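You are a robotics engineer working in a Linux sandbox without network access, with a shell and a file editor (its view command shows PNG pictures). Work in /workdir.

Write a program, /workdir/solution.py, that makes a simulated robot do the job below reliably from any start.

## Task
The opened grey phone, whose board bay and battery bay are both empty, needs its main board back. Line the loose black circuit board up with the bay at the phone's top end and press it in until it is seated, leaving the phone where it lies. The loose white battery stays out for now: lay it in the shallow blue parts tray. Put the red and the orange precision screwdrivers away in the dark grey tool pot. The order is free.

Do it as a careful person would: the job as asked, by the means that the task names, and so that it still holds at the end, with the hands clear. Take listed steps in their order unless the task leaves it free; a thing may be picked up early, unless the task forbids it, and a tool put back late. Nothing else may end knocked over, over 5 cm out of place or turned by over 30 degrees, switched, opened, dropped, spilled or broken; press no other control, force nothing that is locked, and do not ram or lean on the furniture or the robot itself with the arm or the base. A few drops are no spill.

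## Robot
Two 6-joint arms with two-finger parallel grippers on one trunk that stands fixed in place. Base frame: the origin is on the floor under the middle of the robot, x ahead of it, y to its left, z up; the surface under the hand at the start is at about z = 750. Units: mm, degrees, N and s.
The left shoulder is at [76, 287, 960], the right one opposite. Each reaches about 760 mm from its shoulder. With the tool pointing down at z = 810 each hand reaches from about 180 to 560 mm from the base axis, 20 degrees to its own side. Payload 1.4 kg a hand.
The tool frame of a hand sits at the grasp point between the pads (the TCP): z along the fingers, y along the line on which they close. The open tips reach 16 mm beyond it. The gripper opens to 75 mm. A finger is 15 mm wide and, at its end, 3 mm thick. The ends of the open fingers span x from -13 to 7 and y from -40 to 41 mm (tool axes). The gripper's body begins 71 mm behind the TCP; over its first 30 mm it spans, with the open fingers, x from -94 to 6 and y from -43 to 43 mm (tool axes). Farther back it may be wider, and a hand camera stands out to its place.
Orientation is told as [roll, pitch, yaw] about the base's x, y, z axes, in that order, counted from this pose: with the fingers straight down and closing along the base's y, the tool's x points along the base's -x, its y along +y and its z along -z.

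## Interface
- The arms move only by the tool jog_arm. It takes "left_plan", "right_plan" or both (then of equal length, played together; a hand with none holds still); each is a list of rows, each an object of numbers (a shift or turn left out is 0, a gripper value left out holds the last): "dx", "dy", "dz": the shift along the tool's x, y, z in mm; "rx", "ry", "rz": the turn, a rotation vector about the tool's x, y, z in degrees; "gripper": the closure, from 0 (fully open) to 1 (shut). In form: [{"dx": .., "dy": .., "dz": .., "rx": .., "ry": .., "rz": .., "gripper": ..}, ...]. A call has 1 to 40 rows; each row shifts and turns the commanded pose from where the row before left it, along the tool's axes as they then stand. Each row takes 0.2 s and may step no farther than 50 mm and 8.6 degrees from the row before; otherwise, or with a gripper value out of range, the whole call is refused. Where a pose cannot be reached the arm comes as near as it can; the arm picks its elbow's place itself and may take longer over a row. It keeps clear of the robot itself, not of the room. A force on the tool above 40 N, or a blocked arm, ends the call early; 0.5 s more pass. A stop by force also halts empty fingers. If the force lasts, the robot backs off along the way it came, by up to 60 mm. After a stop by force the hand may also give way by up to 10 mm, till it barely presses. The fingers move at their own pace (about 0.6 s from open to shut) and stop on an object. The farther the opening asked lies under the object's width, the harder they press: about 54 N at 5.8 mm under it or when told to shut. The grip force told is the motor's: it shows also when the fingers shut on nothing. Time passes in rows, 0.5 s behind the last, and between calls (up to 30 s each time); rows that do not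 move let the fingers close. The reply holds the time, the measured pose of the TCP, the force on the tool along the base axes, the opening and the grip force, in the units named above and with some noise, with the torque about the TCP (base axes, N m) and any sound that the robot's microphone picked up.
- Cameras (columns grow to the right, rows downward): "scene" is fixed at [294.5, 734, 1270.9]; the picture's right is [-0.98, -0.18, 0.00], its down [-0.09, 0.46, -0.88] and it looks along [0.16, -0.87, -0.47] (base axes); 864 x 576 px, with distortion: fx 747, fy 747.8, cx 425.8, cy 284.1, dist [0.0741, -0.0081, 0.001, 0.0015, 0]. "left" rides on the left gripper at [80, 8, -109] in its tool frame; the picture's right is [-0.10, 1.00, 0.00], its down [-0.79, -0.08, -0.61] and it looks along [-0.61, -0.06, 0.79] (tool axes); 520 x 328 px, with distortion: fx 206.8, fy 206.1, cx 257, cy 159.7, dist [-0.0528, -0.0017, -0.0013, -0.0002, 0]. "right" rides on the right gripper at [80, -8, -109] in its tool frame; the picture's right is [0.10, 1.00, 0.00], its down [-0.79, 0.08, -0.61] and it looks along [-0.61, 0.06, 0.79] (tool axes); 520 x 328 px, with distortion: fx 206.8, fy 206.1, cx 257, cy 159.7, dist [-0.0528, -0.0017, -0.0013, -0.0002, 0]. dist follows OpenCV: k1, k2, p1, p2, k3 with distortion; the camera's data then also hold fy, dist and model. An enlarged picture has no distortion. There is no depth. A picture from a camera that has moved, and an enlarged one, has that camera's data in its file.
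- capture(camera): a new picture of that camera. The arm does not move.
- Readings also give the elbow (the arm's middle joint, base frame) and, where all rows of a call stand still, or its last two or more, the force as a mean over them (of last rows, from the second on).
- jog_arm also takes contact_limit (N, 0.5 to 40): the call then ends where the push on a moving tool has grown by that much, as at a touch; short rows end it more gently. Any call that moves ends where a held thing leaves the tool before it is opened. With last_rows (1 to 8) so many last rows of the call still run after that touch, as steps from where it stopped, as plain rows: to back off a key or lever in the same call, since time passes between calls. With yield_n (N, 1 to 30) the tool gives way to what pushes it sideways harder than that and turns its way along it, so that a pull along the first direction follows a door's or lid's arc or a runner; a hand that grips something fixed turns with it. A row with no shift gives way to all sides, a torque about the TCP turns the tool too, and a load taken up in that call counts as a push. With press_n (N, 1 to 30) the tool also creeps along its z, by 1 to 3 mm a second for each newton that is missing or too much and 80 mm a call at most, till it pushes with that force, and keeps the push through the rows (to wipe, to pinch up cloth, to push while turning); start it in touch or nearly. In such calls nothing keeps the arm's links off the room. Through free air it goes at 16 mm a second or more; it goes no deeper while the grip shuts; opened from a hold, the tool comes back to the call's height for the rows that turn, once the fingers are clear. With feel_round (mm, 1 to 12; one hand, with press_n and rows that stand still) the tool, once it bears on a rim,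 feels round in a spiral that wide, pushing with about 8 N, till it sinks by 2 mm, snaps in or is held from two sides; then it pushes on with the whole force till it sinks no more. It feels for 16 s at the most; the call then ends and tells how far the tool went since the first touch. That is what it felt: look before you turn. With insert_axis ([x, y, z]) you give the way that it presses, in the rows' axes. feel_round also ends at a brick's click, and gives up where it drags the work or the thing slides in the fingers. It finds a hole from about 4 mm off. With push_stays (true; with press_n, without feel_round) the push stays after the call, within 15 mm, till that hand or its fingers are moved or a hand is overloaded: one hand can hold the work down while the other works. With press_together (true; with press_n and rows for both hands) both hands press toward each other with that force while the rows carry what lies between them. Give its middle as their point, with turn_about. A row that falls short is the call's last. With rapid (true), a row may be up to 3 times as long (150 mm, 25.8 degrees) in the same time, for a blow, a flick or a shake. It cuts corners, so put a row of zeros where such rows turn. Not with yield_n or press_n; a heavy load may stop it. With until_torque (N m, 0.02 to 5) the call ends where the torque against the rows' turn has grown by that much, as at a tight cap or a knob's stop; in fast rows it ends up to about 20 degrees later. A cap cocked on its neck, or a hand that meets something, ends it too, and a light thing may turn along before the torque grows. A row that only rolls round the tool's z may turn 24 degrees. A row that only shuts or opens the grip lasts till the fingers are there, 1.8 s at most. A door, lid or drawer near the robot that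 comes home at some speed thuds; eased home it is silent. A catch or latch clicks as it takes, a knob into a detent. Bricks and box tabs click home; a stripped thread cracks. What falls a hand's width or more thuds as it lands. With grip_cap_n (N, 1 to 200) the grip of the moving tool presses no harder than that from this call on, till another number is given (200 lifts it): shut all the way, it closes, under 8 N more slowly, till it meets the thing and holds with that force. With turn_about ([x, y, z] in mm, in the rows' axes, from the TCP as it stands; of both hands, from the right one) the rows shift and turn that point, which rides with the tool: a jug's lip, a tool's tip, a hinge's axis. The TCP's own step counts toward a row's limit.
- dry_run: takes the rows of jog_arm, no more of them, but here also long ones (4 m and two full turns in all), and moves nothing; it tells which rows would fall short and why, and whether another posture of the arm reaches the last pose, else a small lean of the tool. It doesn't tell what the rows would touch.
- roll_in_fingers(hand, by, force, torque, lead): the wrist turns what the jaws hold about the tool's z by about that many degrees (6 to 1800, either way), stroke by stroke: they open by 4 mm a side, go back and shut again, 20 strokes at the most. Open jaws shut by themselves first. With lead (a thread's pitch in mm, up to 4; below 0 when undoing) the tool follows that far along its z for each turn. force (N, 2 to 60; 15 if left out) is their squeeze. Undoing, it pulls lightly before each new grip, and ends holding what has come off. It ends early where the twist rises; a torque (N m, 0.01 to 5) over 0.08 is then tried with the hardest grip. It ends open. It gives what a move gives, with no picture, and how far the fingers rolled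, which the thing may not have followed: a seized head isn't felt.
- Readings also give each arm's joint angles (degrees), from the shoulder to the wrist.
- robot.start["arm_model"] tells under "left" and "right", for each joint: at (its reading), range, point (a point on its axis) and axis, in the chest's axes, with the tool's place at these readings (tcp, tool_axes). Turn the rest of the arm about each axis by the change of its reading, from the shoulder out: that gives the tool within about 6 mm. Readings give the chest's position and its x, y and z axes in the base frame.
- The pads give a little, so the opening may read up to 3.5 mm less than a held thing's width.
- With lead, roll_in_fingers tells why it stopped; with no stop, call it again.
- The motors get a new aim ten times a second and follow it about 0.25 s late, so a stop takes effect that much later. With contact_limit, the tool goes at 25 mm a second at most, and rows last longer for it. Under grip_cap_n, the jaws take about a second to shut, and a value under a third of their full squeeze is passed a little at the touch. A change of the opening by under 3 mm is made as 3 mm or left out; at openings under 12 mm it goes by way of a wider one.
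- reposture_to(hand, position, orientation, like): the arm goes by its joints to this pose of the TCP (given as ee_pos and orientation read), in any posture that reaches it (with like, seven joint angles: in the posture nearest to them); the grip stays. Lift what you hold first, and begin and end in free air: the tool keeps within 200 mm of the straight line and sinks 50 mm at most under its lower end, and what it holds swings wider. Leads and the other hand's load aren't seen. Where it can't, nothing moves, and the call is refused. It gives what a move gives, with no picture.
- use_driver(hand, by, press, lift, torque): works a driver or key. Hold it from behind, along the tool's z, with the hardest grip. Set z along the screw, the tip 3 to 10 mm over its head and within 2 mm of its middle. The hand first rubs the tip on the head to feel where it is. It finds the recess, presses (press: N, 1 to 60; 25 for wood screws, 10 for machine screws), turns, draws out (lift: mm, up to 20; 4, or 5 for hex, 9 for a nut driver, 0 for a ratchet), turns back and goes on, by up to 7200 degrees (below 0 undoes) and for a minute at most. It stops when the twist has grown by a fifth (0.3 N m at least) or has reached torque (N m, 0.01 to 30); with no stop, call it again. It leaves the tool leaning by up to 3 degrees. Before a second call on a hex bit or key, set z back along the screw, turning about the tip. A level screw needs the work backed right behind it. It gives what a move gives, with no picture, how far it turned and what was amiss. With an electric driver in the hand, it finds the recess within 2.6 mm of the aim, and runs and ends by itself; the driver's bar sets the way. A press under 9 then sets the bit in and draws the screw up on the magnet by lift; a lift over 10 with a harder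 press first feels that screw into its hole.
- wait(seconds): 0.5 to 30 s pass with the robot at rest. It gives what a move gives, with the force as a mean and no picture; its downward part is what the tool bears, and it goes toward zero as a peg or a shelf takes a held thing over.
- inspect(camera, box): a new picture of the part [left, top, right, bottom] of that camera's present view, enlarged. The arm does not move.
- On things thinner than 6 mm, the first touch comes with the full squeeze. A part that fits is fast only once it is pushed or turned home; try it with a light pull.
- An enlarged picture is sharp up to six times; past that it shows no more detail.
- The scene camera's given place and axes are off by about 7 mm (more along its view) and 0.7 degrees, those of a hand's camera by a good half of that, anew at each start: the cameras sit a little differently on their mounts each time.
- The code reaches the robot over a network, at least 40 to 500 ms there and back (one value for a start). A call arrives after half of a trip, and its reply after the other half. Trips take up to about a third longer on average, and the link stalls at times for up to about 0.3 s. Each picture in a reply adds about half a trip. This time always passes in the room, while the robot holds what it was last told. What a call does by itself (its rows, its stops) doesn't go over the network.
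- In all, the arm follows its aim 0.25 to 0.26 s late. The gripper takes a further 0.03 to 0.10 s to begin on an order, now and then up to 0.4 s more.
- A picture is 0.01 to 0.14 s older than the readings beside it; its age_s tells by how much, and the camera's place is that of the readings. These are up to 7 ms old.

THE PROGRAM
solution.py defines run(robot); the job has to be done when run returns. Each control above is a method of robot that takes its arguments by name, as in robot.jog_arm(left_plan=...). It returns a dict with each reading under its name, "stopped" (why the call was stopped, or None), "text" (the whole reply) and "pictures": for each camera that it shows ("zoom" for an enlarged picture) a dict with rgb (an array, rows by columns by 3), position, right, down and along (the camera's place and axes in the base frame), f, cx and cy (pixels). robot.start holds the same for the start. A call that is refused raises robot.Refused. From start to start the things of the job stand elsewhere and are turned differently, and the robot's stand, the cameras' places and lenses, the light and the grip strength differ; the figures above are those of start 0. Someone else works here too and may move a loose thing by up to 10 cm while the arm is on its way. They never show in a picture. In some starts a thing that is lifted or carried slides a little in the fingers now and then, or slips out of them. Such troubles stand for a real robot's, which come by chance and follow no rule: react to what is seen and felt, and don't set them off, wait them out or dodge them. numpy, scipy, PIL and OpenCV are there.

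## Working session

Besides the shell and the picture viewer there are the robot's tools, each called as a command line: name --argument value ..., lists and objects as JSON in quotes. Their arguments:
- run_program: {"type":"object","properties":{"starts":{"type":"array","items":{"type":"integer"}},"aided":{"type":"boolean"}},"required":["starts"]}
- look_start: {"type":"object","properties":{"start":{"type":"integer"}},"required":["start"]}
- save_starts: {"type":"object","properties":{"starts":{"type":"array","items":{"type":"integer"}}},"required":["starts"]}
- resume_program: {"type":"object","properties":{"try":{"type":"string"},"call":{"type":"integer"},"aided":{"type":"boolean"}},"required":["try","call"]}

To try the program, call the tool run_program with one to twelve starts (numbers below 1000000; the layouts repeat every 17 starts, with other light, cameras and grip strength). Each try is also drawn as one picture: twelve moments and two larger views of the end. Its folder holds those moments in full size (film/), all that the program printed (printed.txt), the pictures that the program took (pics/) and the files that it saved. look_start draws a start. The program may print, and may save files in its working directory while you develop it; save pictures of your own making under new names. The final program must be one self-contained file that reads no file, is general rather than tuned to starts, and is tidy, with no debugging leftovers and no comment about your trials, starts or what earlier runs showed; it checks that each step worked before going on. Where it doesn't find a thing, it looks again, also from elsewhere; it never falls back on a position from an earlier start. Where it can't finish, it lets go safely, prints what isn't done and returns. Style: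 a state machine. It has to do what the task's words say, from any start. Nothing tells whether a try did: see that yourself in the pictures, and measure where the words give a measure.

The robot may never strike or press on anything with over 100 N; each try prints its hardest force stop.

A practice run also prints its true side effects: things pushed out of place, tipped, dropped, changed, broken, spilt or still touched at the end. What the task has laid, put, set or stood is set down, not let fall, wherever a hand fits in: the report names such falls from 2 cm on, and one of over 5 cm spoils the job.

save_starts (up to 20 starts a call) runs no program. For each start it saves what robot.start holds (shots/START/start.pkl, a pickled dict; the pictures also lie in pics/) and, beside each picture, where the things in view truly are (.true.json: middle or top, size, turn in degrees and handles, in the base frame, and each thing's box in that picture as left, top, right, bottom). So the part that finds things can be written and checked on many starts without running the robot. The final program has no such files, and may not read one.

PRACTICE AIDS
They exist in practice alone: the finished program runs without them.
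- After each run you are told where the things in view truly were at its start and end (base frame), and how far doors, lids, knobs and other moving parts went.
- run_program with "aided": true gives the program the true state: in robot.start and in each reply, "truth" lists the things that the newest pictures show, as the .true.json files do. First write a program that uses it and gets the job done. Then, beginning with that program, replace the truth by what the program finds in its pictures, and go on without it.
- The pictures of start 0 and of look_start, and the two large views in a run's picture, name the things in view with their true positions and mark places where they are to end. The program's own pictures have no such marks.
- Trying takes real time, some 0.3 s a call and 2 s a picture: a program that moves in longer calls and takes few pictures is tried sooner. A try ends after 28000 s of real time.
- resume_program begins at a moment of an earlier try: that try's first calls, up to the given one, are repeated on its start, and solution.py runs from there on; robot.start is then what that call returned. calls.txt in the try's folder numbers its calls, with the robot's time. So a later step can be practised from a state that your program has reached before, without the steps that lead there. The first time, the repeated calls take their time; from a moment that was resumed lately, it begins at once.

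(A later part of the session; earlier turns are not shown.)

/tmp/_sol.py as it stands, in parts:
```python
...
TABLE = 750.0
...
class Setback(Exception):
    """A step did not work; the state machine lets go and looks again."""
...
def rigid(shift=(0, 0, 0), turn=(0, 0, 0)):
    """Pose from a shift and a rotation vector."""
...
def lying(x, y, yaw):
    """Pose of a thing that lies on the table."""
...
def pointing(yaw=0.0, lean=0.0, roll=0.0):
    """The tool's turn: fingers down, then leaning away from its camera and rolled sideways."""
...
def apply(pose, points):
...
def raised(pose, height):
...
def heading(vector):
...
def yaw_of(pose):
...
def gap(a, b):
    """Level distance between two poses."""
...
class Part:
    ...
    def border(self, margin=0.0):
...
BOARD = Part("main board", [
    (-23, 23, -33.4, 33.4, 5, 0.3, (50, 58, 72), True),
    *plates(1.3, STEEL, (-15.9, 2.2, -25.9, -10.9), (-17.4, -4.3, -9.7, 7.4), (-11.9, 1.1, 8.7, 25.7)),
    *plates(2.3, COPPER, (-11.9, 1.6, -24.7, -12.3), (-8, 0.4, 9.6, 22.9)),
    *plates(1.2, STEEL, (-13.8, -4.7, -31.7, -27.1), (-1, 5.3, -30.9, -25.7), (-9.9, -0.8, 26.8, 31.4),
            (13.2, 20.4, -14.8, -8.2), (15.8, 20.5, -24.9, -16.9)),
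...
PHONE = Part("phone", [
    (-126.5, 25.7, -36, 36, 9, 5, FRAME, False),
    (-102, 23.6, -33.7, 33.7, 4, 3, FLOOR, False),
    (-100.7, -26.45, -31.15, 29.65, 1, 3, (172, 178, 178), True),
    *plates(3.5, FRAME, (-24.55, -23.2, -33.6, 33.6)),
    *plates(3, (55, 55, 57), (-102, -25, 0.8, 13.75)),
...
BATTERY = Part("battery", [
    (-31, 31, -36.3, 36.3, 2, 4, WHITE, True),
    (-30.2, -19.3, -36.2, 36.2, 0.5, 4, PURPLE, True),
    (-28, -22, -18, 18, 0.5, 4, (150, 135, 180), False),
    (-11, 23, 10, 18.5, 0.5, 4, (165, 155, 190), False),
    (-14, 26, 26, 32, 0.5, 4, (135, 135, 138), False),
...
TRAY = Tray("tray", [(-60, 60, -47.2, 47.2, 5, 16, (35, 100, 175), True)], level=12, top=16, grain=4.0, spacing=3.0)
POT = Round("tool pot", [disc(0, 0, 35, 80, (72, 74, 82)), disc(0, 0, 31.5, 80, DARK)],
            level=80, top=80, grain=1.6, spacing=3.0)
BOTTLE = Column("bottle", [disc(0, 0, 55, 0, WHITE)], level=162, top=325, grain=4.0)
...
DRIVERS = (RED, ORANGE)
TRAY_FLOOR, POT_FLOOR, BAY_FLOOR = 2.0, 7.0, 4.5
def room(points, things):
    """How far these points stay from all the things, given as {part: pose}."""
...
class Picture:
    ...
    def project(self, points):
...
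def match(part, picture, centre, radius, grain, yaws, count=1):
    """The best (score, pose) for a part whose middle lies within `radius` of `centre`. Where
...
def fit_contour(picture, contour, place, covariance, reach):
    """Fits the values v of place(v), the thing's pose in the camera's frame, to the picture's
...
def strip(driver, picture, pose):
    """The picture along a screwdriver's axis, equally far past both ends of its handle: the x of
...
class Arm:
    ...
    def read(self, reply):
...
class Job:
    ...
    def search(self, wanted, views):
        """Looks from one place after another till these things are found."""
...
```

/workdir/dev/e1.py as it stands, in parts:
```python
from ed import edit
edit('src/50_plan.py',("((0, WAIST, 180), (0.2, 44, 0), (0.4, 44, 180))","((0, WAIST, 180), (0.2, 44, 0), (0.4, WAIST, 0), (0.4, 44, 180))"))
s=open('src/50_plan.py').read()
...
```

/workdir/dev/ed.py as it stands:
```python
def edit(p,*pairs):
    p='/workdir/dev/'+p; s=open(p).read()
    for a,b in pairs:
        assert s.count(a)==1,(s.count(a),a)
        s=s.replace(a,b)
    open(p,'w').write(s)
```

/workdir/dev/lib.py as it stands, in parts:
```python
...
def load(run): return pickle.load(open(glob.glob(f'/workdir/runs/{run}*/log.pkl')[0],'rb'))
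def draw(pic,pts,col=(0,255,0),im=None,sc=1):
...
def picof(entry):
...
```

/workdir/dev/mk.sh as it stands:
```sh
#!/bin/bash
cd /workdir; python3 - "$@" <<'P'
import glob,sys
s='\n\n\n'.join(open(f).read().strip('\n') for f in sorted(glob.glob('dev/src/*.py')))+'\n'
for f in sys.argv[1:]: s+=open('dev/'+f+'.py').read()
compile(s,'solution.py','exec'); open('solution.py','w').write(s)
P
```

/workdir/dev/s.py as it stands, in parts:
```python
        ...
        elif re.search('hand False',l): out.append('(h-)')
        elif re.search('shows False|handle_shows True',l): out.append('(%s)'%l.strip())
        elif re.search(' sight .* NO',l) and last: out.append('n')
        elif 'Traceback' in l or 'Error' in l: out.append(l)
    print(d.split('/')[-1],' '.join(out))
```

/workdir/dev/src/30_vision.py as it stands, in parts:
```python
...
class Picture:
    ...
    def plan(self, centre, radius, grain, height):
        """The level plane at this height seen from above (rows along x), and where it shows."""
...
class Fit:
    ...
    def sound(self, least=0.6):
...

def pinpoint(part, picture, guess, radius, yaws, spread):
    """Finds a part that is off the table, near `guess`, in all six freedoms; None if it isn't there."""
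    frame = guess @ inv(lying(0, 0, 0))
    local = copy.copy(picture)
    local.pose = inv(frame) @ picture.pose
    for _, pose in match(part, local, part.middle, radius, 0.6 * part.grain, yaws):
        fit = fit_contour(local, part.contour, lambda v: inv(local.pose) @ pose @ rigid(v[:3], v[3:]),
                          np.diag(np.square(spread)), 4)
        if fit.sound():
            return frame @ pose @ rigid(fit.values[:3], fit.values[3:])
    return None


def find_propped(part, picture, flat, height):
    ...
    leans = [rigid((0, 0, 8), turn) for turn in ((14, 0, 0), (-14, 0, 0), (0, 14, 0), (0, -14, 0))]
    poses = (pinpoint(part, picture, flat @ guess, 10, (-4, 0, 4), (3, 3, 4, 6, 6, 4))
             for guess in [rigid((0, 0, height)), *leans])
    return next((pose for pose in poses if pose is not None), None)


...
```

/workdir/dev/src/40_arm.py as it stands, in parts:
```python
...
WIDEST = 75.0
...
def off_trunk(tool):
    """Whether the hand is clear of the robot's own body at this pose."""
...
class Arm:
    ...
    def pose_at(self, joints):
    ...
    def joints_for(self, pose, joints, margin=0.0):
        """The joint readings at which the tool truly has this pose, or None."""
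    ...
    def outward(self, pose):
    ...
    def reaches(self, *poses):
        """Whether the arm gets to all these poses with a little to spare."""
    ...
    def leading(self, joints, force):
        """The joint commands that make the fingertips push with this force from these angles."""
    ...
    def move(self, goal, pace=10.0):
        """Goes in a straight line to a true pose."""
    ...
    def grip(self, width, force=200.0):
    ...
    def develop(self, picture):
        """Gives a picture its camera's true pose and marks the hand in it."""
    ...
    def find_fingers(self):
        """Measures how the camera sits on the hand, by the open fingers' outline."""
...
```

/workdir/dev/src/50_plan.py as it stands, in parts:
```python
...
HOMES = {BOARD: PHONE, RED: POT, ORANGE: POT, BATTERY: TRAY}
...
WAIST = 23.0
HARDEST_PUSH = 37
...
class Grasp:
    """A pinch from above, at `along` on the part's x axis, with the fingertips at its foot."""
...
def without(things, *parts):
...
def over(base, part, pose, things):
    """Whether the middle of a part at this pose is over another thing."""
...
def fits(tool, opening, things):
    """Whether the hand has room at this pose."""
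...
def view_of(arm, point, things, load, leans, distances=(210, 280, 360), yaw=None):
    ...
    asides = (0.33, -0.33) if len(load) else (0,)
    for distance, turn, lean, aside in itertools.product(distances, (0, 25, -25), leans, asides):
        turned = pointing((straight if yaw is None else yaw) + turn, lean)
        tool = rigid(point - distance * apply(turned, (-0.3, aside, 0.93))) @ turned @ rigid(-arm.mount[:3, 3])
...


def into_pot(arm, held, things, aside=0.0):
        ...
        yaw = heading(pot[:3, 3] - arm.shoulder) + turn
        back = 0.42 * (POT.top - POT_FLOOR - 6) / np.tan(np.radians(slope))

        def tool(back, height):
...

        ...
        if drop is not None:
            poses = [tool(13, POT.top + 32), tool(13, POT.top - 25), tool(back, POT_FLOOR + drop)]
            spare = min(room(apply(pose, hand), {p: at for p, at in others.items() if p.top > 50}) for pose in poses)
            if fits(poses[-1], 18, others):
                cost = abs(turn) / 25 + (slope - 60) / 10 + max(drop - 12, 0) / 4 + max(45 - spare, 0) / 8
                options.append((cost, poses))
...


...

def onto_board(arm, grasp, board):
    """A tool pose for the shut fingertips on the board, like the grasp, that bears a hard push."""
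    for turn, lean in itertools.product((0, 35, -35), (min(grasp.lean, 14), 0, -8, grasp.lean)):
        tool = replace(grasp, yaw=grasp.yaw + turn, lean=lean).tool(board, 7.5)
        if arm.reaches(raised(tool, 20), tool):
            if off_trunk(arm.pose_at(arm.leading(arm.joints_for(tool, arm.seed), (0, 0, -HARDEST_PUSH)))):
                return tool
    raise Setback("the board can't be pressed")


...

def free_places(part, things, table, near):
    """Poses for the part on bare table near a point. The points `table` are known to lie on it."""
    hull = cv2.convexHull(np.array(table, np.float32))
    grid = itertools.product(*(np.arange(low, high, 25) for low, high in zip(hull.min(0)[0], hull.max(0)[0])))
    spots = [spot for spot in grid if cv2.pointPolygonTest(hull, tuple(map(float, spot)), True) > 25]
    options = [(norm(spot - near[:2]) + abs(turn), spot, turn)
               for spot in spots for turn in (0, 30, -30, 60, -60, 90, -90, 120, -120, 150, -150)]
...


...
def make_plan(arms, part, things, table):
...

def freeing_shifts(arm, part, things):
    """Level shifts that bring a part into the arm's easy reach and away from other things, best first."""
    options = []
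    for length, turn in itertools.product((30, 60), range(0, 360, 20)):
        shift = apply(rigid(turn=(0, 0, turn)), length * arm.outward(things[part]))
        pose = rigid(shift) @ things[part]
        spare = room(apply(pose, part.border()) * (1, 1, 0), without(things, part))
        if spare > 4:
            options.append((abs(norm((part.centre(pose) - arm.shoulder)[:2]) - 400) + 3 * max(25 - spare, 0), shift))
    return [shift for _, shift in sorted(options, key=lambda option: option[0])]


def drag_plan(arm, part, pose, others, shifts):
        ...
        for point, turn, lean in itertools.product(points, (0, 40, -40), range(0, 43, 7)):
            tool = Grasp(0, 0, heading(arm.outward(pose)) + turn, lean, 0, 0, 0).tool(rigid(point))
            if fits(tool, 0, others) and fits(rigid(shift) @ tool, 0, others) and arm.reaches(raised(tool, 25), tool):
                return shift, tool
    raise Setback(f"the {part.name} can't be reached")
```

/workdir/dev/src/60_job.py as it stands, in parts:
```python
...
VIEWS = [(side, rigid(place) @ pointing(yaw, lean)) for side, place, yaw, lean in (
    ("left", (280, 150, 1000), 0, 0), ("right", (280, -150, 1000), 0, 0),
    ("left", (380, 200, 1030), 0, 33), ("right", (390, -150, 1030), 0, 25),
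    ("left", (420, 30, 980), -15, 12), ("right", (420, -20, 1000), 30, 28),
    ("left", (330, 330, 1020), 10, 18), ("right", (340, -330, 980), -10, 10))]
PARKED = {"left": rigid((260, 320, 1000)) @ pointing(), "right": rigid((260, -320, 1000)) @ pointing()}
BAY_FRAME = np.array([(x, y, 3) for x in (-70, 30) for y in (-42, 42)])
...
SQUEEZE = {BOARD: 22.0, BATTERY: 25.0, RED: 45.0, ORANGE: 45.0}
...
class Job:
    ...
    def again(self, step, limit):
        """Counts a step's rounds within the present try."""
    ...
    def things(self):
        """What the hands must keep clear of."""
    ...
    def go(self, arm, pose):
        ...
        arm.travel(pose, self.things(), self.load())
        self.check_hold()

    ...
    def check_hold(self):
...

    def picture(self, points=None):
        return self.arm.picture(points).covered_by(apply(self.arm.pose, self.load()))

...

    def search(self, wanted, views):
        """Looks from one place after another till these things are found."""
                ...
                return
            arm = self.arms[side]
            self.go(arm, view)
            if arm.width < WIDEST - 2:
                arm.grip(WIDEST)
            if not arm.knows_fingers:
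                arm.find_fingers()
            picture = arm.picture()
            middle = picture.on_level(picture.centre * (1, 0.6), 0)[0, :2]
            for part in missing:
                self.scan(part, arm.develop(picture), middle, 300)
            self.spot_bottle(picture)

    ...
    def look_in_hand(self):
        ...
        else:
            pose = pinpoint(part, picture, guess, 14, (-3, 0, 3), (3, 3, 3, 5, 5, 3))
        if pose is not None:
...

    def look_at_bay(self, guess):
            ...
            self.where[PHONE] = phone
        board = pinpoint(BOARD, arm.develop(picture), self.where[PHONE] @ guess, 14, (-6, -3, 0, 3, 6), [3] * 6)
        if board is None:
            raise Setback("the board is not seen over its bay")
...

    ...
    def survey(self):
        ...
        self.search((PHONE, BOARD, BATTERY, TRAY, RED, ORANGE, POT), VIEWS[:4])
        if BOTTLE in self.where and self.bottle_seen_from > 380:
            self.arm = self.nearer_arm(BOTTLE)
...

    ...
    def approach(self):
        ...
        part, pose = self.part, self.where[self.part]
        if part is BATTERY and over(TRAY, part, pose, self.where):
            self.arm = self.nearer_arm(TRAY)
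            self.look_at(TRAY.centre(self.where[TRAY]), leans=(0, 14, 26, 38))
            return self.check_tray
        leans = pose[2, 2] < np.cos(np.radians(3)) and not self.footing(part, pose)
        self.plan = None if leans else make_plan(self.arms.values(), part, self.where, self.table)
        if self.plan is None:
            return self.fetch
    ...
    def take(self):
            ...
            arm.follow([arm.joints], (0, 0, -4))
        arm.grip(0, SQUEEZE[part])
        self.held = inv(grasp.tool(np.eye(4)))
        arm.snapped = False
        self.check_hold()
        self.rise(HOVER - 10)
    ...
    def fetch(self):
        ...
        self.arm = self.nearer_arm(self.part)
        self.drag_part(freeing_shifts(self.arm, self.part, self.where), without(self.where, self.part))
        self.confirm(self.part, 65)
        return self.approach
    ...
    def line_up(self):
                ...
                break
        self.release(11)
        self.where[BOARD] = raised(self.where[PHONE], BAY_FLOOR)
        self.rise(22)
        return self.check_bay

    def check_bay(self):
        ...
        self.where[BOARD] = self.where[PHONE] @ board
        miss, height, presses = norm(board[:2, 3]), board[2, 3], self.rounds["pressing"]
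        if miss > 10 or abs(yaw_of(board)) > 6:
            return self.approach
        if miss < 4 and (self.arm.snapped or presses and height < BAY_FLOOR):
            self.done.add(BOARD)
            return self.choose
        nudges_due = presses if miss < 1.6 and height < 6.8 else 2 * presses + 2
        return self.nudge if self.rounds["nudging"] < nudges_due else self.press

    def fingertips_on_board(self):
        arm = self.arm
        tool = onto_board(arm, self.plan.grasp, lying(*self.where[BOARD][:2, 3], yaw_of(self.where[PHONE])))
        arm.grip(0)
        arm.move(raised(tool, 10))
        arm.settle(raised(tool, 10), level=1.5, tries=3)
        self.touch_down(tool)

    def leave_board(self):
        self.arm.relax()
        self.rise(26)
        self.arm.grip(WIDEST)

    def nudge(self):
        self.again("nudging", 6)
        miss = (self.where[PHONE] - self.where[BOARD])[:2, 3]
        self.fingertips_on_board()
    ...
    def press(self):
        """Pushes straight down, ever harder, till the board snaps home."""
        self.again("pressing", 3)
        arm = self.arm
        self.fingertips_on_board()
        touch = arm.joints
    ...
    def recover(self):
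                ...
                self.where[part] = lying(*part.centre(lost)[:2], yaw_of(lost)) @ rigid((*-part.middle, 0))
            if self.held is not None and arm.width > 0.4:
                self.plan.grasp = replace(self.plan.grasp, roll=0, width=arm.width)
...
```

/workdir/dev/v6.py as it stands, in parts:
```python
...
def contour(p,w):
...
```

```bash
cd /workdir; cat dev/lib.py dev/sh.py dev/p1.py; cat dev/dry.py | head -50; ls dev runs
```

```text
import glob, pickle, sys, time, os
sys.path.insert(0,'/workdir/dev')
from mont import mont
_src=''.join(open(f).read() for f in sorted(glob.glob('/workdir/dev/src/*.py')))
open('/tmp/_sol.py','w').write(_src)
exec(compile(_src,'/tmp/_sol.py','exec'))
np.set_printoptions(precision=2,suppress=True,linewidth=170)
def load(run): return pickle.load(open(glob.glob(f'/workdir/runs/{run}*/log.pkl')[0],'rb'))
def draw(pic,pts,col=(0,255,0),im=None,sc=1):
    if im is None:
        im=np.ascontiguousarray(np.clip(pic.rgb,0,255).astype(np.uint8)[:,:,::-1])
        if sc!=1: im=cv2.resize(im,None,fx=sc,fy=sc,interpolation=cv2.INTER_CUBIC)
    for u in pts:
        if np.isfinite(u).all() and abs(u).max()<5000: cv2.circle(im,tuple(np.round(((u+0.5)*sc-0.5)*16).astype(int)),10,col,-1,cv2.LINE_AA,4)
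    return im
NAMES={'black main':BOARD,'grey phone':PHONE,'white phone':BATTERY,'tray':TRAY,'red prec':RED,'orange prec':ORANGE,'pot':POT}
PARTS={p.name:p for p in (BOARD,PHONE,BATTERY,TRAY,RED,ORANGE,POT)}
def picof(entry):
    n,k,r=entry; d=list(r['pictures'].values())[0]; pic=Picture(d)
    if 'pose' in k: pic.pose=k['pose']; pic.hidden=np.unpackbits(k['hidden'])[:pic.hidden.size].reshape(pic.hidden.shape)
    return pic
from lib import *
# usage: sh.py run cols scale idx...   (idx = the number printed in dev.txt)
L=load(sys.argv[1]); ims=[];lab=[]
for i in map(int,sys.argv[4:]):
    j=i-1
    while not L[j][2].get('pictures'): j-=1
    pic=picof(L[j]); k=L[j][1]; sc=float(sys.argv[3]); im=draw(pic,[],sc=sc)
    if os.environ.get('G'): im=(255*(im/255.)**float(os.environ['G'])).astype(np.uint8)
    if 'thing' in k and not os.environ.get('RAW'):
        part=PARTS[k['thing']]
        for key,p,col in (('found',part,(0,255,0)),('phone',PHONE,(0,0,255)))+((('guess',part,(255,0,255)),) if k.get('found') is None else ()):
            if k.get(key) is not None: im=draw(pic,pic.project(apply(k[key],p.edges((inv(k[key])@pic.pose)[:3,3]).points)),col,im=im,sc=sc)
    ims.append(im); lab.append(i)
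mont(ims,int(sys.argv[2]),'/workdir/view/a.png',1,lab)
from lib import *
import json
SH={0:(0,0),1:(0,50),2:(50,50),3:(-50,100),4:(150,50),5:(-50,50),6:(50,0),7:(-50,100),8:(0,-50),9:(-50,-50),10:(100,0),11:(50,100),12:(0,-50),13:(50,0),14:(0,0),15:(-50,0),16:(0,50)}
def layout(s):
    T={}
    for c in('scene','left','right'):
        for t in json.load(open(f'/workdir/shots/{s}/pics/000_{c}.true.json'))['things']:
            if 'centre' in t: T[t['name']]=t
    g=lambda n:[v for k,v in T.items() if n in k][0]
    S=rigid((*SH[s],0))
    return {PHONE:S@lying(332,-30,0),BOARD:S@lying(469,110,0),BATTERY:S@lying(480,-149,0),RED:S@lying(298,206,0),ORANGE:S@lying(464,-70,96)@rigid((-51,0,0)),BOTTLE:S@lying(588,379,0),POT:lying(*g('pot')['centre'][:2],0),TRAY:lying(*g('tray')['centre'][:2],g('tray')['yaw'])}
class R: pass
if __name__=='__main__':
  for s in range(17):
    r=R(); r.start=pickle.load(open(f'/workdir/shots/{s}/start.pkl','rb'))
    A=[Arm(r,h) for h in SIDES]; W=layout(s); table=[c[:2] for p,v in W.items() if p is not BOTTLE for c in apply(v,p.corners())]; out=[]; t0=time.time()
    for part in HOMES:
        p=make_plan(A,part,W,table)
        o='None' if p is None else '%s a%d y%d l%d r%d'%(p.arm.side[0],p.grasp.along,p.grasp.yaw,p.grasp.lean,p.grasp.roll)
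        if p and p.stop is not None: o+=' stop(%d,%d,%d)'%(*part.centre(p.stop)[:2],yaw_of(p.stop))
        elif p and part in DRIVERS:
            held=inv(replace(p.grasp,roll=0).tool(np.eye(4))); ps=into_pot(p.arm,held,without(W,part)); T=ps[-1]
            o+=' pot(yaw %d lean %d low %d)'%(heading(T[:3,2])-heading(W[POT][:3,3]-p.arm.shoulder),np.degrees(np.arccos(-T[2,2])),apply(T@held,[(0,0,4.5),(102,0,4.5)])[:,2].min()-757)
        out.append(o); W.pop(part)
    print(s,' | '.join(out),'%.1fs'%(time.time()-t0))

def run(robot):
    import re
    arm=Arm(robot,'left'); f=open('dry.txt','w')
    def row(a,b):
        s=inv(a)@b; return dict(zip(("dx","dy","dz","rx","ry","rz"),map(float,np.r_[s[:3,3],turn_of(s)])))
    first=True
    for z in (730,775,900):
      for y in (-30,70,170,280):
        for yaw,lean in ((0,-7),(0,0),(0,7),(0,20),(-45,0),(-45,14),(45,0),(-90,0)):
            a=rigid((380,y,z))@pointing(yaw,lean)
            ps=[arm.told,a]+[rigid((x,y,z))@pointing(yaw,lean) for x in range(330,100,-10)]
            r=robot.dry_run(left_plan=[row(p,q) for p,q in zip(ps,ps[1:])])
            if first: print(r['text'],file=f); first=False
            print('##',z,y,yaw,lean,[l[:260] for l in r['text'].split('\n') if 'row' in l][:1],file=f)
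dev:
ba.pkl
ba.py
base0.py
base1.py
c.py
d1.py
d2.py
d3.py
dry.py
e1.py
e10.py
e2.py
e3.py
e4.py
e5.py
e6.py
e7.py
e8.py
e9.py
ed.py
geo1.pkl
geo1.py
geo2.py
geo3.pkl
geo3.py
geo4.py
j.py
kin0.py
lag.py
lib.py
mk.sh
mont.py
p1.py
p2.py
replay.py
s.py
s1.py
s2.py
s3.py
s4.py
s5.py
sh.py
src
src_old
t1.py
t2.py
t3.py
truepose.py
v1.py
v2.pkl
v2.py
v3.py
v4.py
v5.py
v6.py
v7.py
v8.py
wrap.py
x.py
zm.py

runs:
002_start0
003_start0
004_start0
005_start7
006_start16
007_start17
007_start19
007_start20
007_start25
007_start26
007_start27
007_start28
007_start30
008_start17
008_start26
009_start17
009_start19
009_start26
010_start17
010_start34
011_start17
011_start26
012_start17
013_start17
014_start17
015_start17
016_start18
016_start19
016_start20
016_start21
017_start20
018_start20
018_start22
018_start23
018_start24
```

```bash
cd /workdir/dev; cat > b1.py <<'E'
from lib import *
import re
# replay all look_at_bay pictures: print support for board fit
for run in sorted(glob.glob('/workdir/runs/01[5-9]*')):
    L=pickle.load(open(run+'/log.pkl','rb'))
    txt=open(run+'/dev.txt').read().split('\n')
    print(run[-12:],[ (l[:3].strip(),re.search(r'sup (\S+)',l)[1]) for l in txt if '  bay ' in l])
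L=load('018_start22')
pic=picof(L[45]); ph=L[41][1]['phone']
guess=raised(ph,BAY_FLOOR)
frame = guess @ inv(lying(0, 0, 0))
local = copy.copy(pic); local.pose = inv(frame) @ pic.pose
for s, pose in match(BOARD, local, BOARD.middle, 14, 0.6 * BOARD.grain, (-6,-3,0,3,6)):
    fit = fit_contour(local, BOARD.contour, lambda v: inv(local.pose) @ pose @ rigid(v[:3], v[3:]), np.diag(np.square([3]*6)), 4)
    print(s,pose[:3,3],fit.values,fit.support,fit.shown)
    T=frame@pose@rigid(fit.values[:3],fit.values[3:])
    im=draw(pic,pic.project(apply(T,BOARD.contour.points)),sc=2)
    cv2.imwrite('/workdir/view/a.png',im)
E
python3 b1.py
```

```text
/015_start17 [('37', '0.83'), ('40', '0.81'), ('43', '0.79'), ('47', '0.74'), ('62', '0.76'), ('81', '0.73'), ('96', '0.80')]
/016_start18 [('48', '0.89'), ('53', '0.85'), ('57', '0.82'), ('71', '0.78')]
/016_start19 [('40', '0.77'), ('52', '0.74'), ('63', '0.76'), ('67', '0.69'), ('84', '0.71')]
/016_start20 [('48', '0.88'), ('58', '0.79'), ('61', '0.80'), ('65', '0.81'), ('98', '0.76'), ('128', '0.76'), ('161', '0.76'), ('183', '0.87'), ('188', '0.84'), ('191', '0.84'), ('195', '0.83'), ('210', '0.78')]
/016_start21 [('66', '0.81'), ('75', '0.72'), ('79', '0.71'), ('83', '0.80'), ('96', '0.80')]Traceback (most recent call last):
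  File "/workdir/dev/b1.py", line 5, in <module>
    L=pickle.load(open(run+'/log.pkl','rb'))
                  ~~~~^^^^^^^^^^^^^^^^^^^^^
FileNotFoundError: [Errno 2] No such file or directory: '/workdir/runs/017_start20/log.pkl'
```

View /workdir/view/a.png

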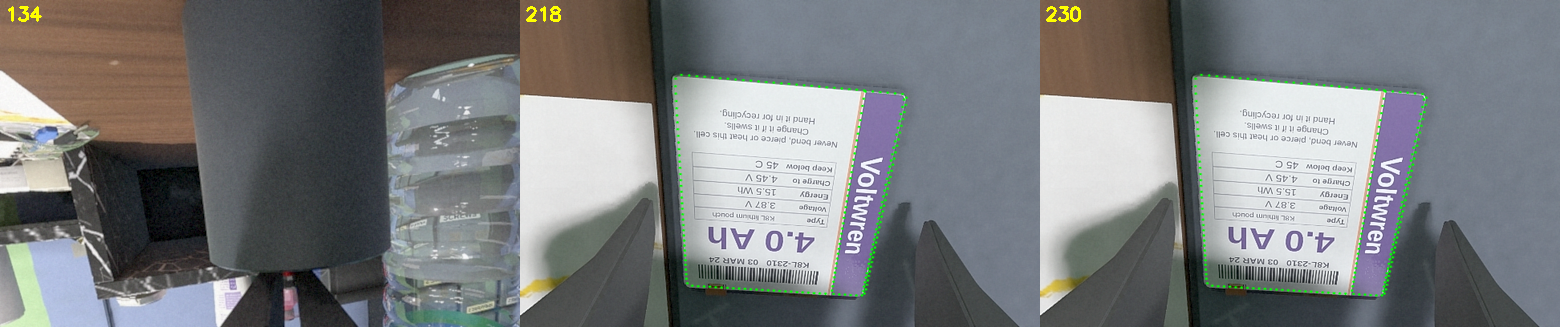

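```bash
cd /workdir/dev; sed -i 's/^for run in sorted.*/for run in []:/' b1.py; python3 b1.py
```

```text
0.6824455857276917 [ -1.2   0.  750. ] [ 0.39  0.78  0.85 -3.69  0.56  2.86] 0.5882352941176471 1.0
```

View /workdir/view/a.png

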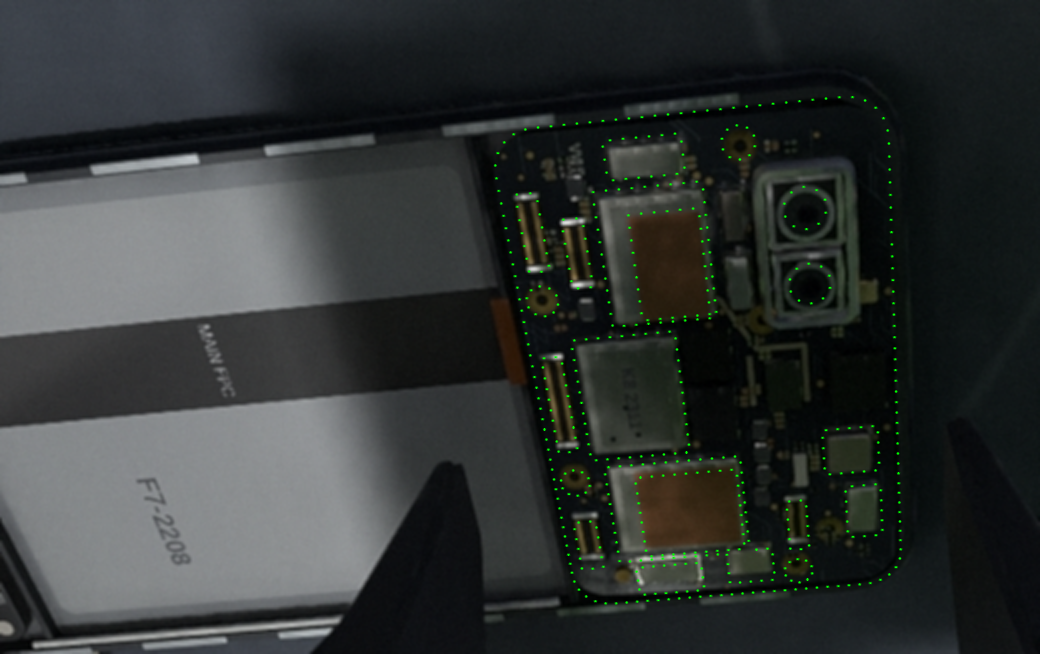

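```bash
cd /workdir/dev; cat > /tmp/e.py <<'E'
import sys; sys.path.insert(0,'/workdir/dev')
from ed import edit
edit('src/30_vision.py',
('''def pinpoint(part, picture, guess, radius, yaws, spread):
    """Finds a part that is off the table, near `guess`, in all six freedoms; None if it isn't there."""
    frame = guess @ inv(lying(0, 0, 0))
    local = copy.copy(picture)
    local.pose = inv(frame) @ picture.pose
    for _, pose in match(part, local, part.middle, radius, 0.6 * part.grain, yaws):
        fit = fit_contour(local, part.contour, lambda v: inv(local.pose) @ pose @ rigid(v[:3], v[3:]),
                          np.diag(np.square(spread)), 4)
        if fit.sound():
            return frame @ pose @ rigid(fit.values[:3], fit.values[3:])
    return None
''','''def pinpoint(part, picture, guesses, radius, yaws, spread, least):
    """Finds a part that is off the table, near one of the guesses, in all six freedoms; None if it
    isn't there."""
    best = None
    for guess in guesses:
        frame = guess @ inv(lying(0, 0, 0))
        local = copy.copy(picture)
        local.pose = inv(frame) @ picture.pose
        for _, pose in match(part, local, part.middle, radius, 0.6 * part.grain, yaws):
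            fit = fit_contour(local, part.contour, lambda v: inv(local.pose) @ pose @ rigid(v[:3], v[3:]),
                              np.diag(np.square(spread)), 4)
            if fit.sound(least):
                best, least = frame @ pose @ rigid(fit.values[:3], fit.values[3:]), fit.support + 0.04
    return best
'''),
('''    poses = (pinpoint(part, picture, flat @ guess, 10, (-4, 0, 4), (3, 3, 4, 6, 6, 4))
             for guess in [rigid((0, 0, height)), *leans])
    return next((pose for pose in poses if pose is not None), None)
''','''    guesses = [flat @ guess for guess in (rigid((0, 0, height)), *leans)]
    return pinpoint(part, picture, guesses, 10, (-4, 0, 4), (3, 3, 4, 6, 6, 4), 0.52)
'''))
edit('src/50_plan.py',
('''    for distance, turn, lean, aside in itertools.product(distances, (0, 25, -25), leans, asides):
''','''    options = itertools.product(distances, (0, 25, -25), leans, asides)
    for distance, turn, lean, aside in sorted(options, key=lambda way: way[0] / 16 + abs(way[1]) / 6 + way[2]):
'''),
('''        back = 0.42 * (POT.top - POT_FLOOR - 6) / np.tan(np.radians(slope))
''','''        back = (102 - WAIST) * np.cos(np.radians(slope)) / 2 + 2
'''),
('''[tool(13, POT.top + 32), tool(13, POT.top - 25),''','''[tool(11, POT.top + 32), tool(11, POT.top - 25),'''),
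('''(slope - 60) / 10 +''','''abs(slope - 65) / 10 +'''),
('''def onto_board(arm, grasp, board):
    """A tool pose for the shut fingertips on the board, like the grasp, that bears a hard push."""
    for turn, lean in itertools.product((0, 35, -35), (min(grasp.lean, 14), 0, -8, grasp.lean)):
        tool = replace(grasp, yaw=grasp.yaw + turn, lean=lean).tool(board, 7.5)
        if arm.reaches(raised(tool, 20), tool):
            if off_trunk(arm.pose_at(arm.leading(arm.joints_for(tool, arm.seed), (0, 0, -HARDEST_PUSH)))):
                return tool
    raise Setback("the board can't be pressed")
''','''def fingertips_at(point, yaw, lean):
    """The tool's pose with the shut fingertips on a point."""
    return Grasp(0, 0, yaw, lean, 0, 0, 0).tool(rigid(point))


def onto_board(arm, things):
    """A tool pose for the shut fingertips on the board in its bay that bears a hard push."""
    point, others = np.r_[things[BOARD][:2, 3], TABLE + 7.5], without(things, BOARD, PHONE)
    for turn, lean in itertools.product((0, 35, -35, 70, -70), (0, 7, 14, -8, 20, 26)):
        tool = fingertips_at(point, heading(arm.pose[:3, 1]) - 90 + turn, lean)
        if fits(raised(tool, 4), 0, others) and arm.reaches(raised(tool, 20), tool):
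            if off_trunk(arm.pose_at(arm.leading(arm.joints_for(tool, arm.seed), (0, 0, -HARDEST_PUSH)))):
                return tool
    raise Setback("the board can't be pressed")


def near_bay(board):
    """Whether the board, given in the phone's frame, can be slid into its bay without a turn."""
    return norm(board[:2, 3]) < 25 and abs(yaw_of(board)) < 5
'''),
('''def free_places(part, things, table, near):
    """Poses for the part on bare table near a point. The points `table` are known to lie on it."""
    hull = cv2.convexHull(np.array(table, np.float32))
    grid = itertools.product(*(np.arange(low, high, 25) for low, high in zip(hull.min(0)[0], hull.max(0)[0])))
    spots = [spot for spot in grid if cv2.pointPolygonTest(hull, tuple(map(float, spot)), True) > 25]
''','''def inland(point, table):
    """How far a point lies within the points `table`, which are known to be on the table."""
    return cv2.pointPolygonTest(cv2.convexHull(np.array(table, np.float32)), tuple(map(float, point[:2])), True)


def free_places(part, things, table, near):
    """Poses for the part on bare table near a point."""
    grid = itertools.product(*(np.arange(low, high, 25) for low, high in zip(np.min(table, 0), np.max(table, 0))))
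    spots = [spot for spot in grid if inland(spot, table) > 25]
'''),
('''def freeing_shifts(arm, part, things):
    """Level shifts that bring a part into the arm's easy reach and away from other things, best first."""
    options = []
    for length, turn in itertools.product((30, 60), range(0, 360, 20)):
        shift = apply(rigid(turn=(0, 0, turn)), length * arm.outward(things[part]))
        pose = rigid(shift) @ things[part]
        spare = room(apply(pose, part.border()) * (1, 1, 0), without(things, part))
        if spare > 4:
            options.append((abs(norm((part.centre(pose) - arm.shoulder)[:2]) - 400) + 3 * max(25 - spare, 0), shift))
    return [shift for _, shift in sorted(options, key=lambda option: option[0])]
''','''def freeing_shifts(arm, part, things, table):
    """Level shifts that bring a part into the arm's easy reach, off what it lies on by a short way,
    and away from other things; best first."""
    def spare(shift):
        return room(apply(rigid(shift) @ things[part], part.border()) * (1, 1, 0), without(things, part))

    options = []
    for length, turn in itertools.product((30, 60, 90), range(0, 360, 20)):
        shift = apply(rigid(turn=(0, 0, turn)), length * arm.outward(things[part]))
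        centre = part.centre(things[part]) + shift
        if spare(shift) > 4 and inland(centre, table) > 0:
            rubbed = length * np.mean([spare(share * shift) == 0 for share in np.arange(0.05, 1, 0.1)])
            cost = abs(norm((centre - arm.shoulder)[:2]) - 400) + 3 * max(25 - spare(shift), 0) + 3 * rubbed
            options.append((cost + 0.6 * length, shift))
    return [shift for _, shift in sorted(options, key=lambda option: option[0])]
'''),
('''            tool = Grasp(0, 0, heading(arm.outward(pose)) + turn, lean, 0, 0, 0).tool(rigid(point))
            if fits(tool, 0, others) and fits(rigid(shift) @ tool, 0, others) and arm.reaches(raised(tool, 25), tool):
                return shift, tool
''','''            tool = fingertips_at(point, heading(arm.outward(pose)) + turn, lean)
            way = [raised(rigid(share * shift) @ tool, 0 if part in DRIVERS else 10) for share in (0, 0.5, 1)]
            if all(fits(stop, 0, others) for stop in way) and arm.reaches(raised(tool, 25), tool, way[-1]):
                return shift, tool
'''))
edit('src/40_arm.py',
('''    def picture(self, points=None):
        """A new picture: the whole''','''    def pinch(self, force):
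        """Shuts the fingers till they stand still."""
        for _ in range(4):
            before = self.width
            self.grip(0, force)
            if abs(self.width - before) < 0.4:
                break

    def picture(self, points=None):
        """A new picture: the whole'''))
edit('src/60_job.py',
('''PARKED = {"left": rigid((260, 320, 1000)) @ pointing(), "right": rigid((260, -320, 1000)) @ pointing()}''',
 '''PARKED = {"left": rigid((200, 504, 1020)) @ pointing(60), "right": rigid((200, -504, 1020)) @ pointing(-60)}'''),
('''    def search(self, wanted, views):''','''    def take_post(self, side, view):
        """Brings an arm to a view, with open fingers whose place its camera knows."""
        arm = self.arms[side]
        self.go(arm, view)
        if arm.width < WIDEST - 2:
            arm.grip(WIDEST)
        if not arm.knows_fingers:
            arm.find_fingers()

    def search(self, wanted, views):'''),
('''            arm = self.arms[side]
            self.go(arm, view)
            if arm.width < WIDEST - 2:
                arm.grip(WIDEST)
            if not arm.knows_fingers:
                arm.find_fingers()
            picture = arm.picture()
''','''            self.take_post(side, view)
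            picture = self.arm.picture()
'''),
('self.scan(part, arm.develop(picture), middle, 300)','self.scan(part, self.arm.develop(picture), middle, 300)'),
('''pinpoint(part, picture, guess, 14, (-3, 0, 3), (3, 3, 3, 5, 5, 3))''','''pinpoint(part, picture, [guess], 14, (-6, -3, 0, 3, 6), (3, 3, 3, 5, 5, 3), 0.58)'''),
('''        board = pinpoint(BOARD, arm.develop(picture), self.where[PHONE] @ guess, 14, (-6, -3, 0, 3, 6), [3] * 6)
''','''        yaws = range(-12, 13, 3)
        board = pinpoint(BOARD, arm.develop(picture), [self.where[PHONE] @ guess], 14, yaws, [3] * 6, 0.45)
'''),
('''        if BOTTLE in self.where and self.bottle_seen_from > 380:''','''        for side, view in VIEWS[:2]:
            if not self.arms[side].knows_fingers:
                self.take_post(side, view)
                for part in (PHONE, BATTERY):
                    if part in self.where:
                        self.sight(part, self.where[part], 45)
        if BOTTLE in self.where and self.bottle_seen_from > 380:'''),
('''        if part is BATTERY and over(TRAY, part, pose, self.where):
            self.arm = self.nearer_arm(TRAY)
            self.look_at(TRAY.centre(self.where[TRAY]), leans=(0, 14, 26, 38))
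            return self.check_tray
        leans = pose[2, 2] < np.cos(np.radians(3)) and not self.footing(part, pose)
        self.plan = None if leans else make_plan(self.arms.values(), part, self.where, self.table)
''','''        in_tray = part is BATTERY and over(TRAY, part, pose, self.where)
        if in_tray or part is BOARD and near_bay(inv(self.where[PHONE]) @ pose):
            self.arm = self.nearer_arm(part)
            self.look_at(part.centre(pose), leans=(0, 7, 14, 26, 38), distances=(170, 210, 280))
            self.arm.grip(WIDEST)
            self.confirm(HOMES[part], 35)
            self.confirm(part, 35)
            return self.check_tray if in_tray else self.check_bay
        propped = part not in DRIVERS and (self.footing(part, pose) or pose[2, 2] < np.cos(np.radians(3)))
        self.plan = None if propped else make_plan(self.arms.values(), part, self.where, self.table)
'''),
('''        self.drag_part(freeing_shifts(self.arm, self.part, self.where), without(self.where, self.part))
''','''        self.drag_part(freeing_shifts(self.arm, self.part, self.where, self.table), without(self.where, self.part))
'''),
('''        miss, height, presses = norm(board[:2, 3]), board[2, 3], self.rounds["pressing"]
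        if miss > 10 or abs(yaw_of(board)) > 6:
            return self.approach
        if miss < 4 and (self.arm.snapped or presses and height < BAY_FLOOR):
            self.done.add(BOARD)
            return self.choose
        nudges_due = presses if miss < 1.6 and height < 6.8 else 2 * presses + 2
        return self.nudge if self.rounds["nudging"] < nudges_due else self.press

    def fingertips_on_board(self):
        arm = self.arm
        tool = onto_board(arm, self.plan.grasp, lying(*self.where[BOARD][:2, 3], yaw_of(self.where[PHONE])))
        arm.grip(0)
        arm.move(raised(tool, 10))
''','''        miss, height, presses = norm(board[:2, 3]), board[2, 3], self.rounds["pressing"]
        snapped = any(arm.snapped for arm in self.arms.values())
        if miss < 4 and (snapped or presses and height < BAY_FLOOR):
            self.done.add(BOARD)
            return self.choose
        in_bay = miss < 1.6 and height < 6.8 and abs(yaw_of(board)) < 2
        if not in_bay and (not near_bay(board) or self.rounds["nudging"] > 5):
            return self.fetch
        self.rounds["near"] += miss < 2.5 and abs(yaw_of(board)) < 2.5
        if self.rounds["near"] > (min(presses, 1) if in_bay else 2):
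            return self.press
        return self.nudge

    def fingertips_on_board(self):
        arm = self.arm
        tool = onto_board(arm, self.where)
        if gap(tool, arm.pose) > 30:
            self.go(arm, raised(tool, 25))
        arm.grip(0)
        arm.move(raised(tool, 10))
'''),
('''        self.again("nudging", 6)
''','''        self.again("nudging", 9)
'''),
('''        self.again("pressing", 3)
        arm = self.arm
''','''        self.again("pressing", 3)
        arm, self.rounds["near"] = self.arm, 0
'''),
('''        self.release(11)
        self.where[BOARD] = raised(self.where[PHONE], BAY_FLOOR)
''','''        self.release(11)
        self.where[BOARD] = raised(self.where[PHONE], BAY_FLOOR)
        self.rounds.clear()
        self.again("lining up", 99)
''') if 0 else ('''        arm.snapped = False
        self.check_hold()''','''        self.check_hold()'''),
('''                arm.grip(0, SQUEEZE[part])
                lost =''','''                arm.pinch(SQUEEZE[part])
                lost ='''),
('''            if self.held is not None and arm.width > 0.4:''','''            if self.held is not None and 0.4 < arm.width < self.plan.grasp.width + 4:'''),
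)
E
python3 /tmp/e.py && python3 p1.py
```

```text
0 l a0 y0 l7 r0 | r a23 y180 l0 r-8 pot(yaw 0 lean 72 low 4) | r a23 y180 l0 r0 pot(yaw 0 lean 72 low 4) | r a0 y90 l0 r0 0.7s
1 l a0 y0 l0 r0 | l a44 y0 l0 r0 stop(455,233,59) | r a44 y0 l0 r0 stop(405,33,96) | r a0 y90 l0 r0 2.0s
2 l a0 y0 l20 r0 | l a44 y0 l0 r0 stop(455,229,59) | r a23 y0 l14 r0 stop(455,54,96) | r a0 y270 l0 r0 2.4s
3 l a0 y0 l0 r0 | l a23 y0 l7 r0 stop(380,315,-59) | l a23 y180 l0 r0 pot(yaw 0 lean 66 low 4) | r a0 y90 l0 r0 2.2s
4 l a0 y0 l26 r0 | l a44 y0 l0 r0 stop(480,222,59) | r a44 y0 l30 r-20 stop(430,147,96) | None 3.9s
5 l a0 y270 l0 r0 | r a23 y180 l0 r-15 pot(yaw 0 lean 66 low 4) | r a23 y180 l0 r0 pot(yaw 0 lean 66 low 4) | r a0 y90 l0 r0 0.7s
6 l a0 y0 l7 r0 | l a23 y0 l0 r0 stop(455,184,59) | r a23 y0 l0 r0 stop(355,84,96) | r a0 y90 l0 r0 2.4s
7 l a0 y0 l7 r0 | l a23 y0 l0 r0 stop(405,235,59) | l a23 y180 l0 r0 pot(yaw 0 lean 66 low 4) | r a0 y90 l0 r0 2.3s
8 l a0 y0 l0 r0 | l a44 y0 l0 r0 stop(405,77,-29) | r a23 y180 l0 r0 pot(yaw 0 lean 72 low 4) | r a0 y90 l0 r0 1.4s
9 r a0 y0 l7 r0 | r a23 y180 l0 r0 pot(yaw 0 lean 66 low 4) | r a23 y180 l0 r0 pot(yaw 0 lean 66 low 4) | r a0 y90 l0 r0 0.6s
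10 l a0 y0 l20 r0 | l a44 y0 l0 r0 stop(455,196,59) | r a23 y0 l7 r-8 stop(380,96,96) | None 3.0s
11 l a0 y0 l0 r0 | l a44 y0 l0 r0 stop(480,294,-90) | l a44 y180 l7 r8 stop(455,69,96) | r a0 y270 l0 r0 2.9s
12 l a0 y0 l0 r0 | l a44 y0 l0 r0 stop(405,87,59) | r a44 y0 l0 r0 stop(330,37,96) | r a0 y90 l0 r0 2.0s
13 l a0 y0 l7 r0 | l a44 y0 l0 r0 stop(455,169,59) | r a23 y0 l0 r0 stop(355,94,96) | r a0 y90 l0 r0 2.2s
14 l a0 y0 l20 r0 | r a23 y180 l0 r-8 pot(yaw 0 lean 66 low 4) | r a23 y180 l0 r0 pot(yaw 0 lean 66 low 4) | r a0 y90 l0 r0 0.7s
15 l a0 y0 l7 r0 | r a23 y180 l0 r-8 pot(yaw 0 lean 66 low 4) | r a23 y180 l0 r0 pot(yaw 0 lean 66 low 4) | r a0 y90 l0 r0 0.6s
16 l a0 y0 l0 r0 | l a23 y0 l7 r0 stop(455,211,59) | r a44 y0 l0 r0 stop(405,36,96) | r a0 y90 l0 r0 2.1s
```

```bash
cd /workdir/dev; cat > /tmp/e.py <<'E'
import sys; sys.path.insert(0,'/workdir/dev')
from ed import edit
edit('src/60_job.py',
('''        self.release(11)
        self.where[BOARD] = raised(self.where[PHONE], BAY_FLOOR)
''','''        self.release(11)
        self.where[BOARD] = raised(self.where[PHONE], BAY_FLOOR)
        self.rounds["near"] = self.rounds["nudging"] = self.rounds["pressing"] = 0
'''))
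edit('s.py',("elif 'Traceback' in l or","elif 'handle_shows' in l: pass\n        elif 'Traceback' in l or"),("re.search('shows False|handle_shows True',l)","re.search(' shows False|handle_shows True',l)"))
E
python3 /tmp/e.py; ./mk.sh wrap
```

```text
(no output)
```

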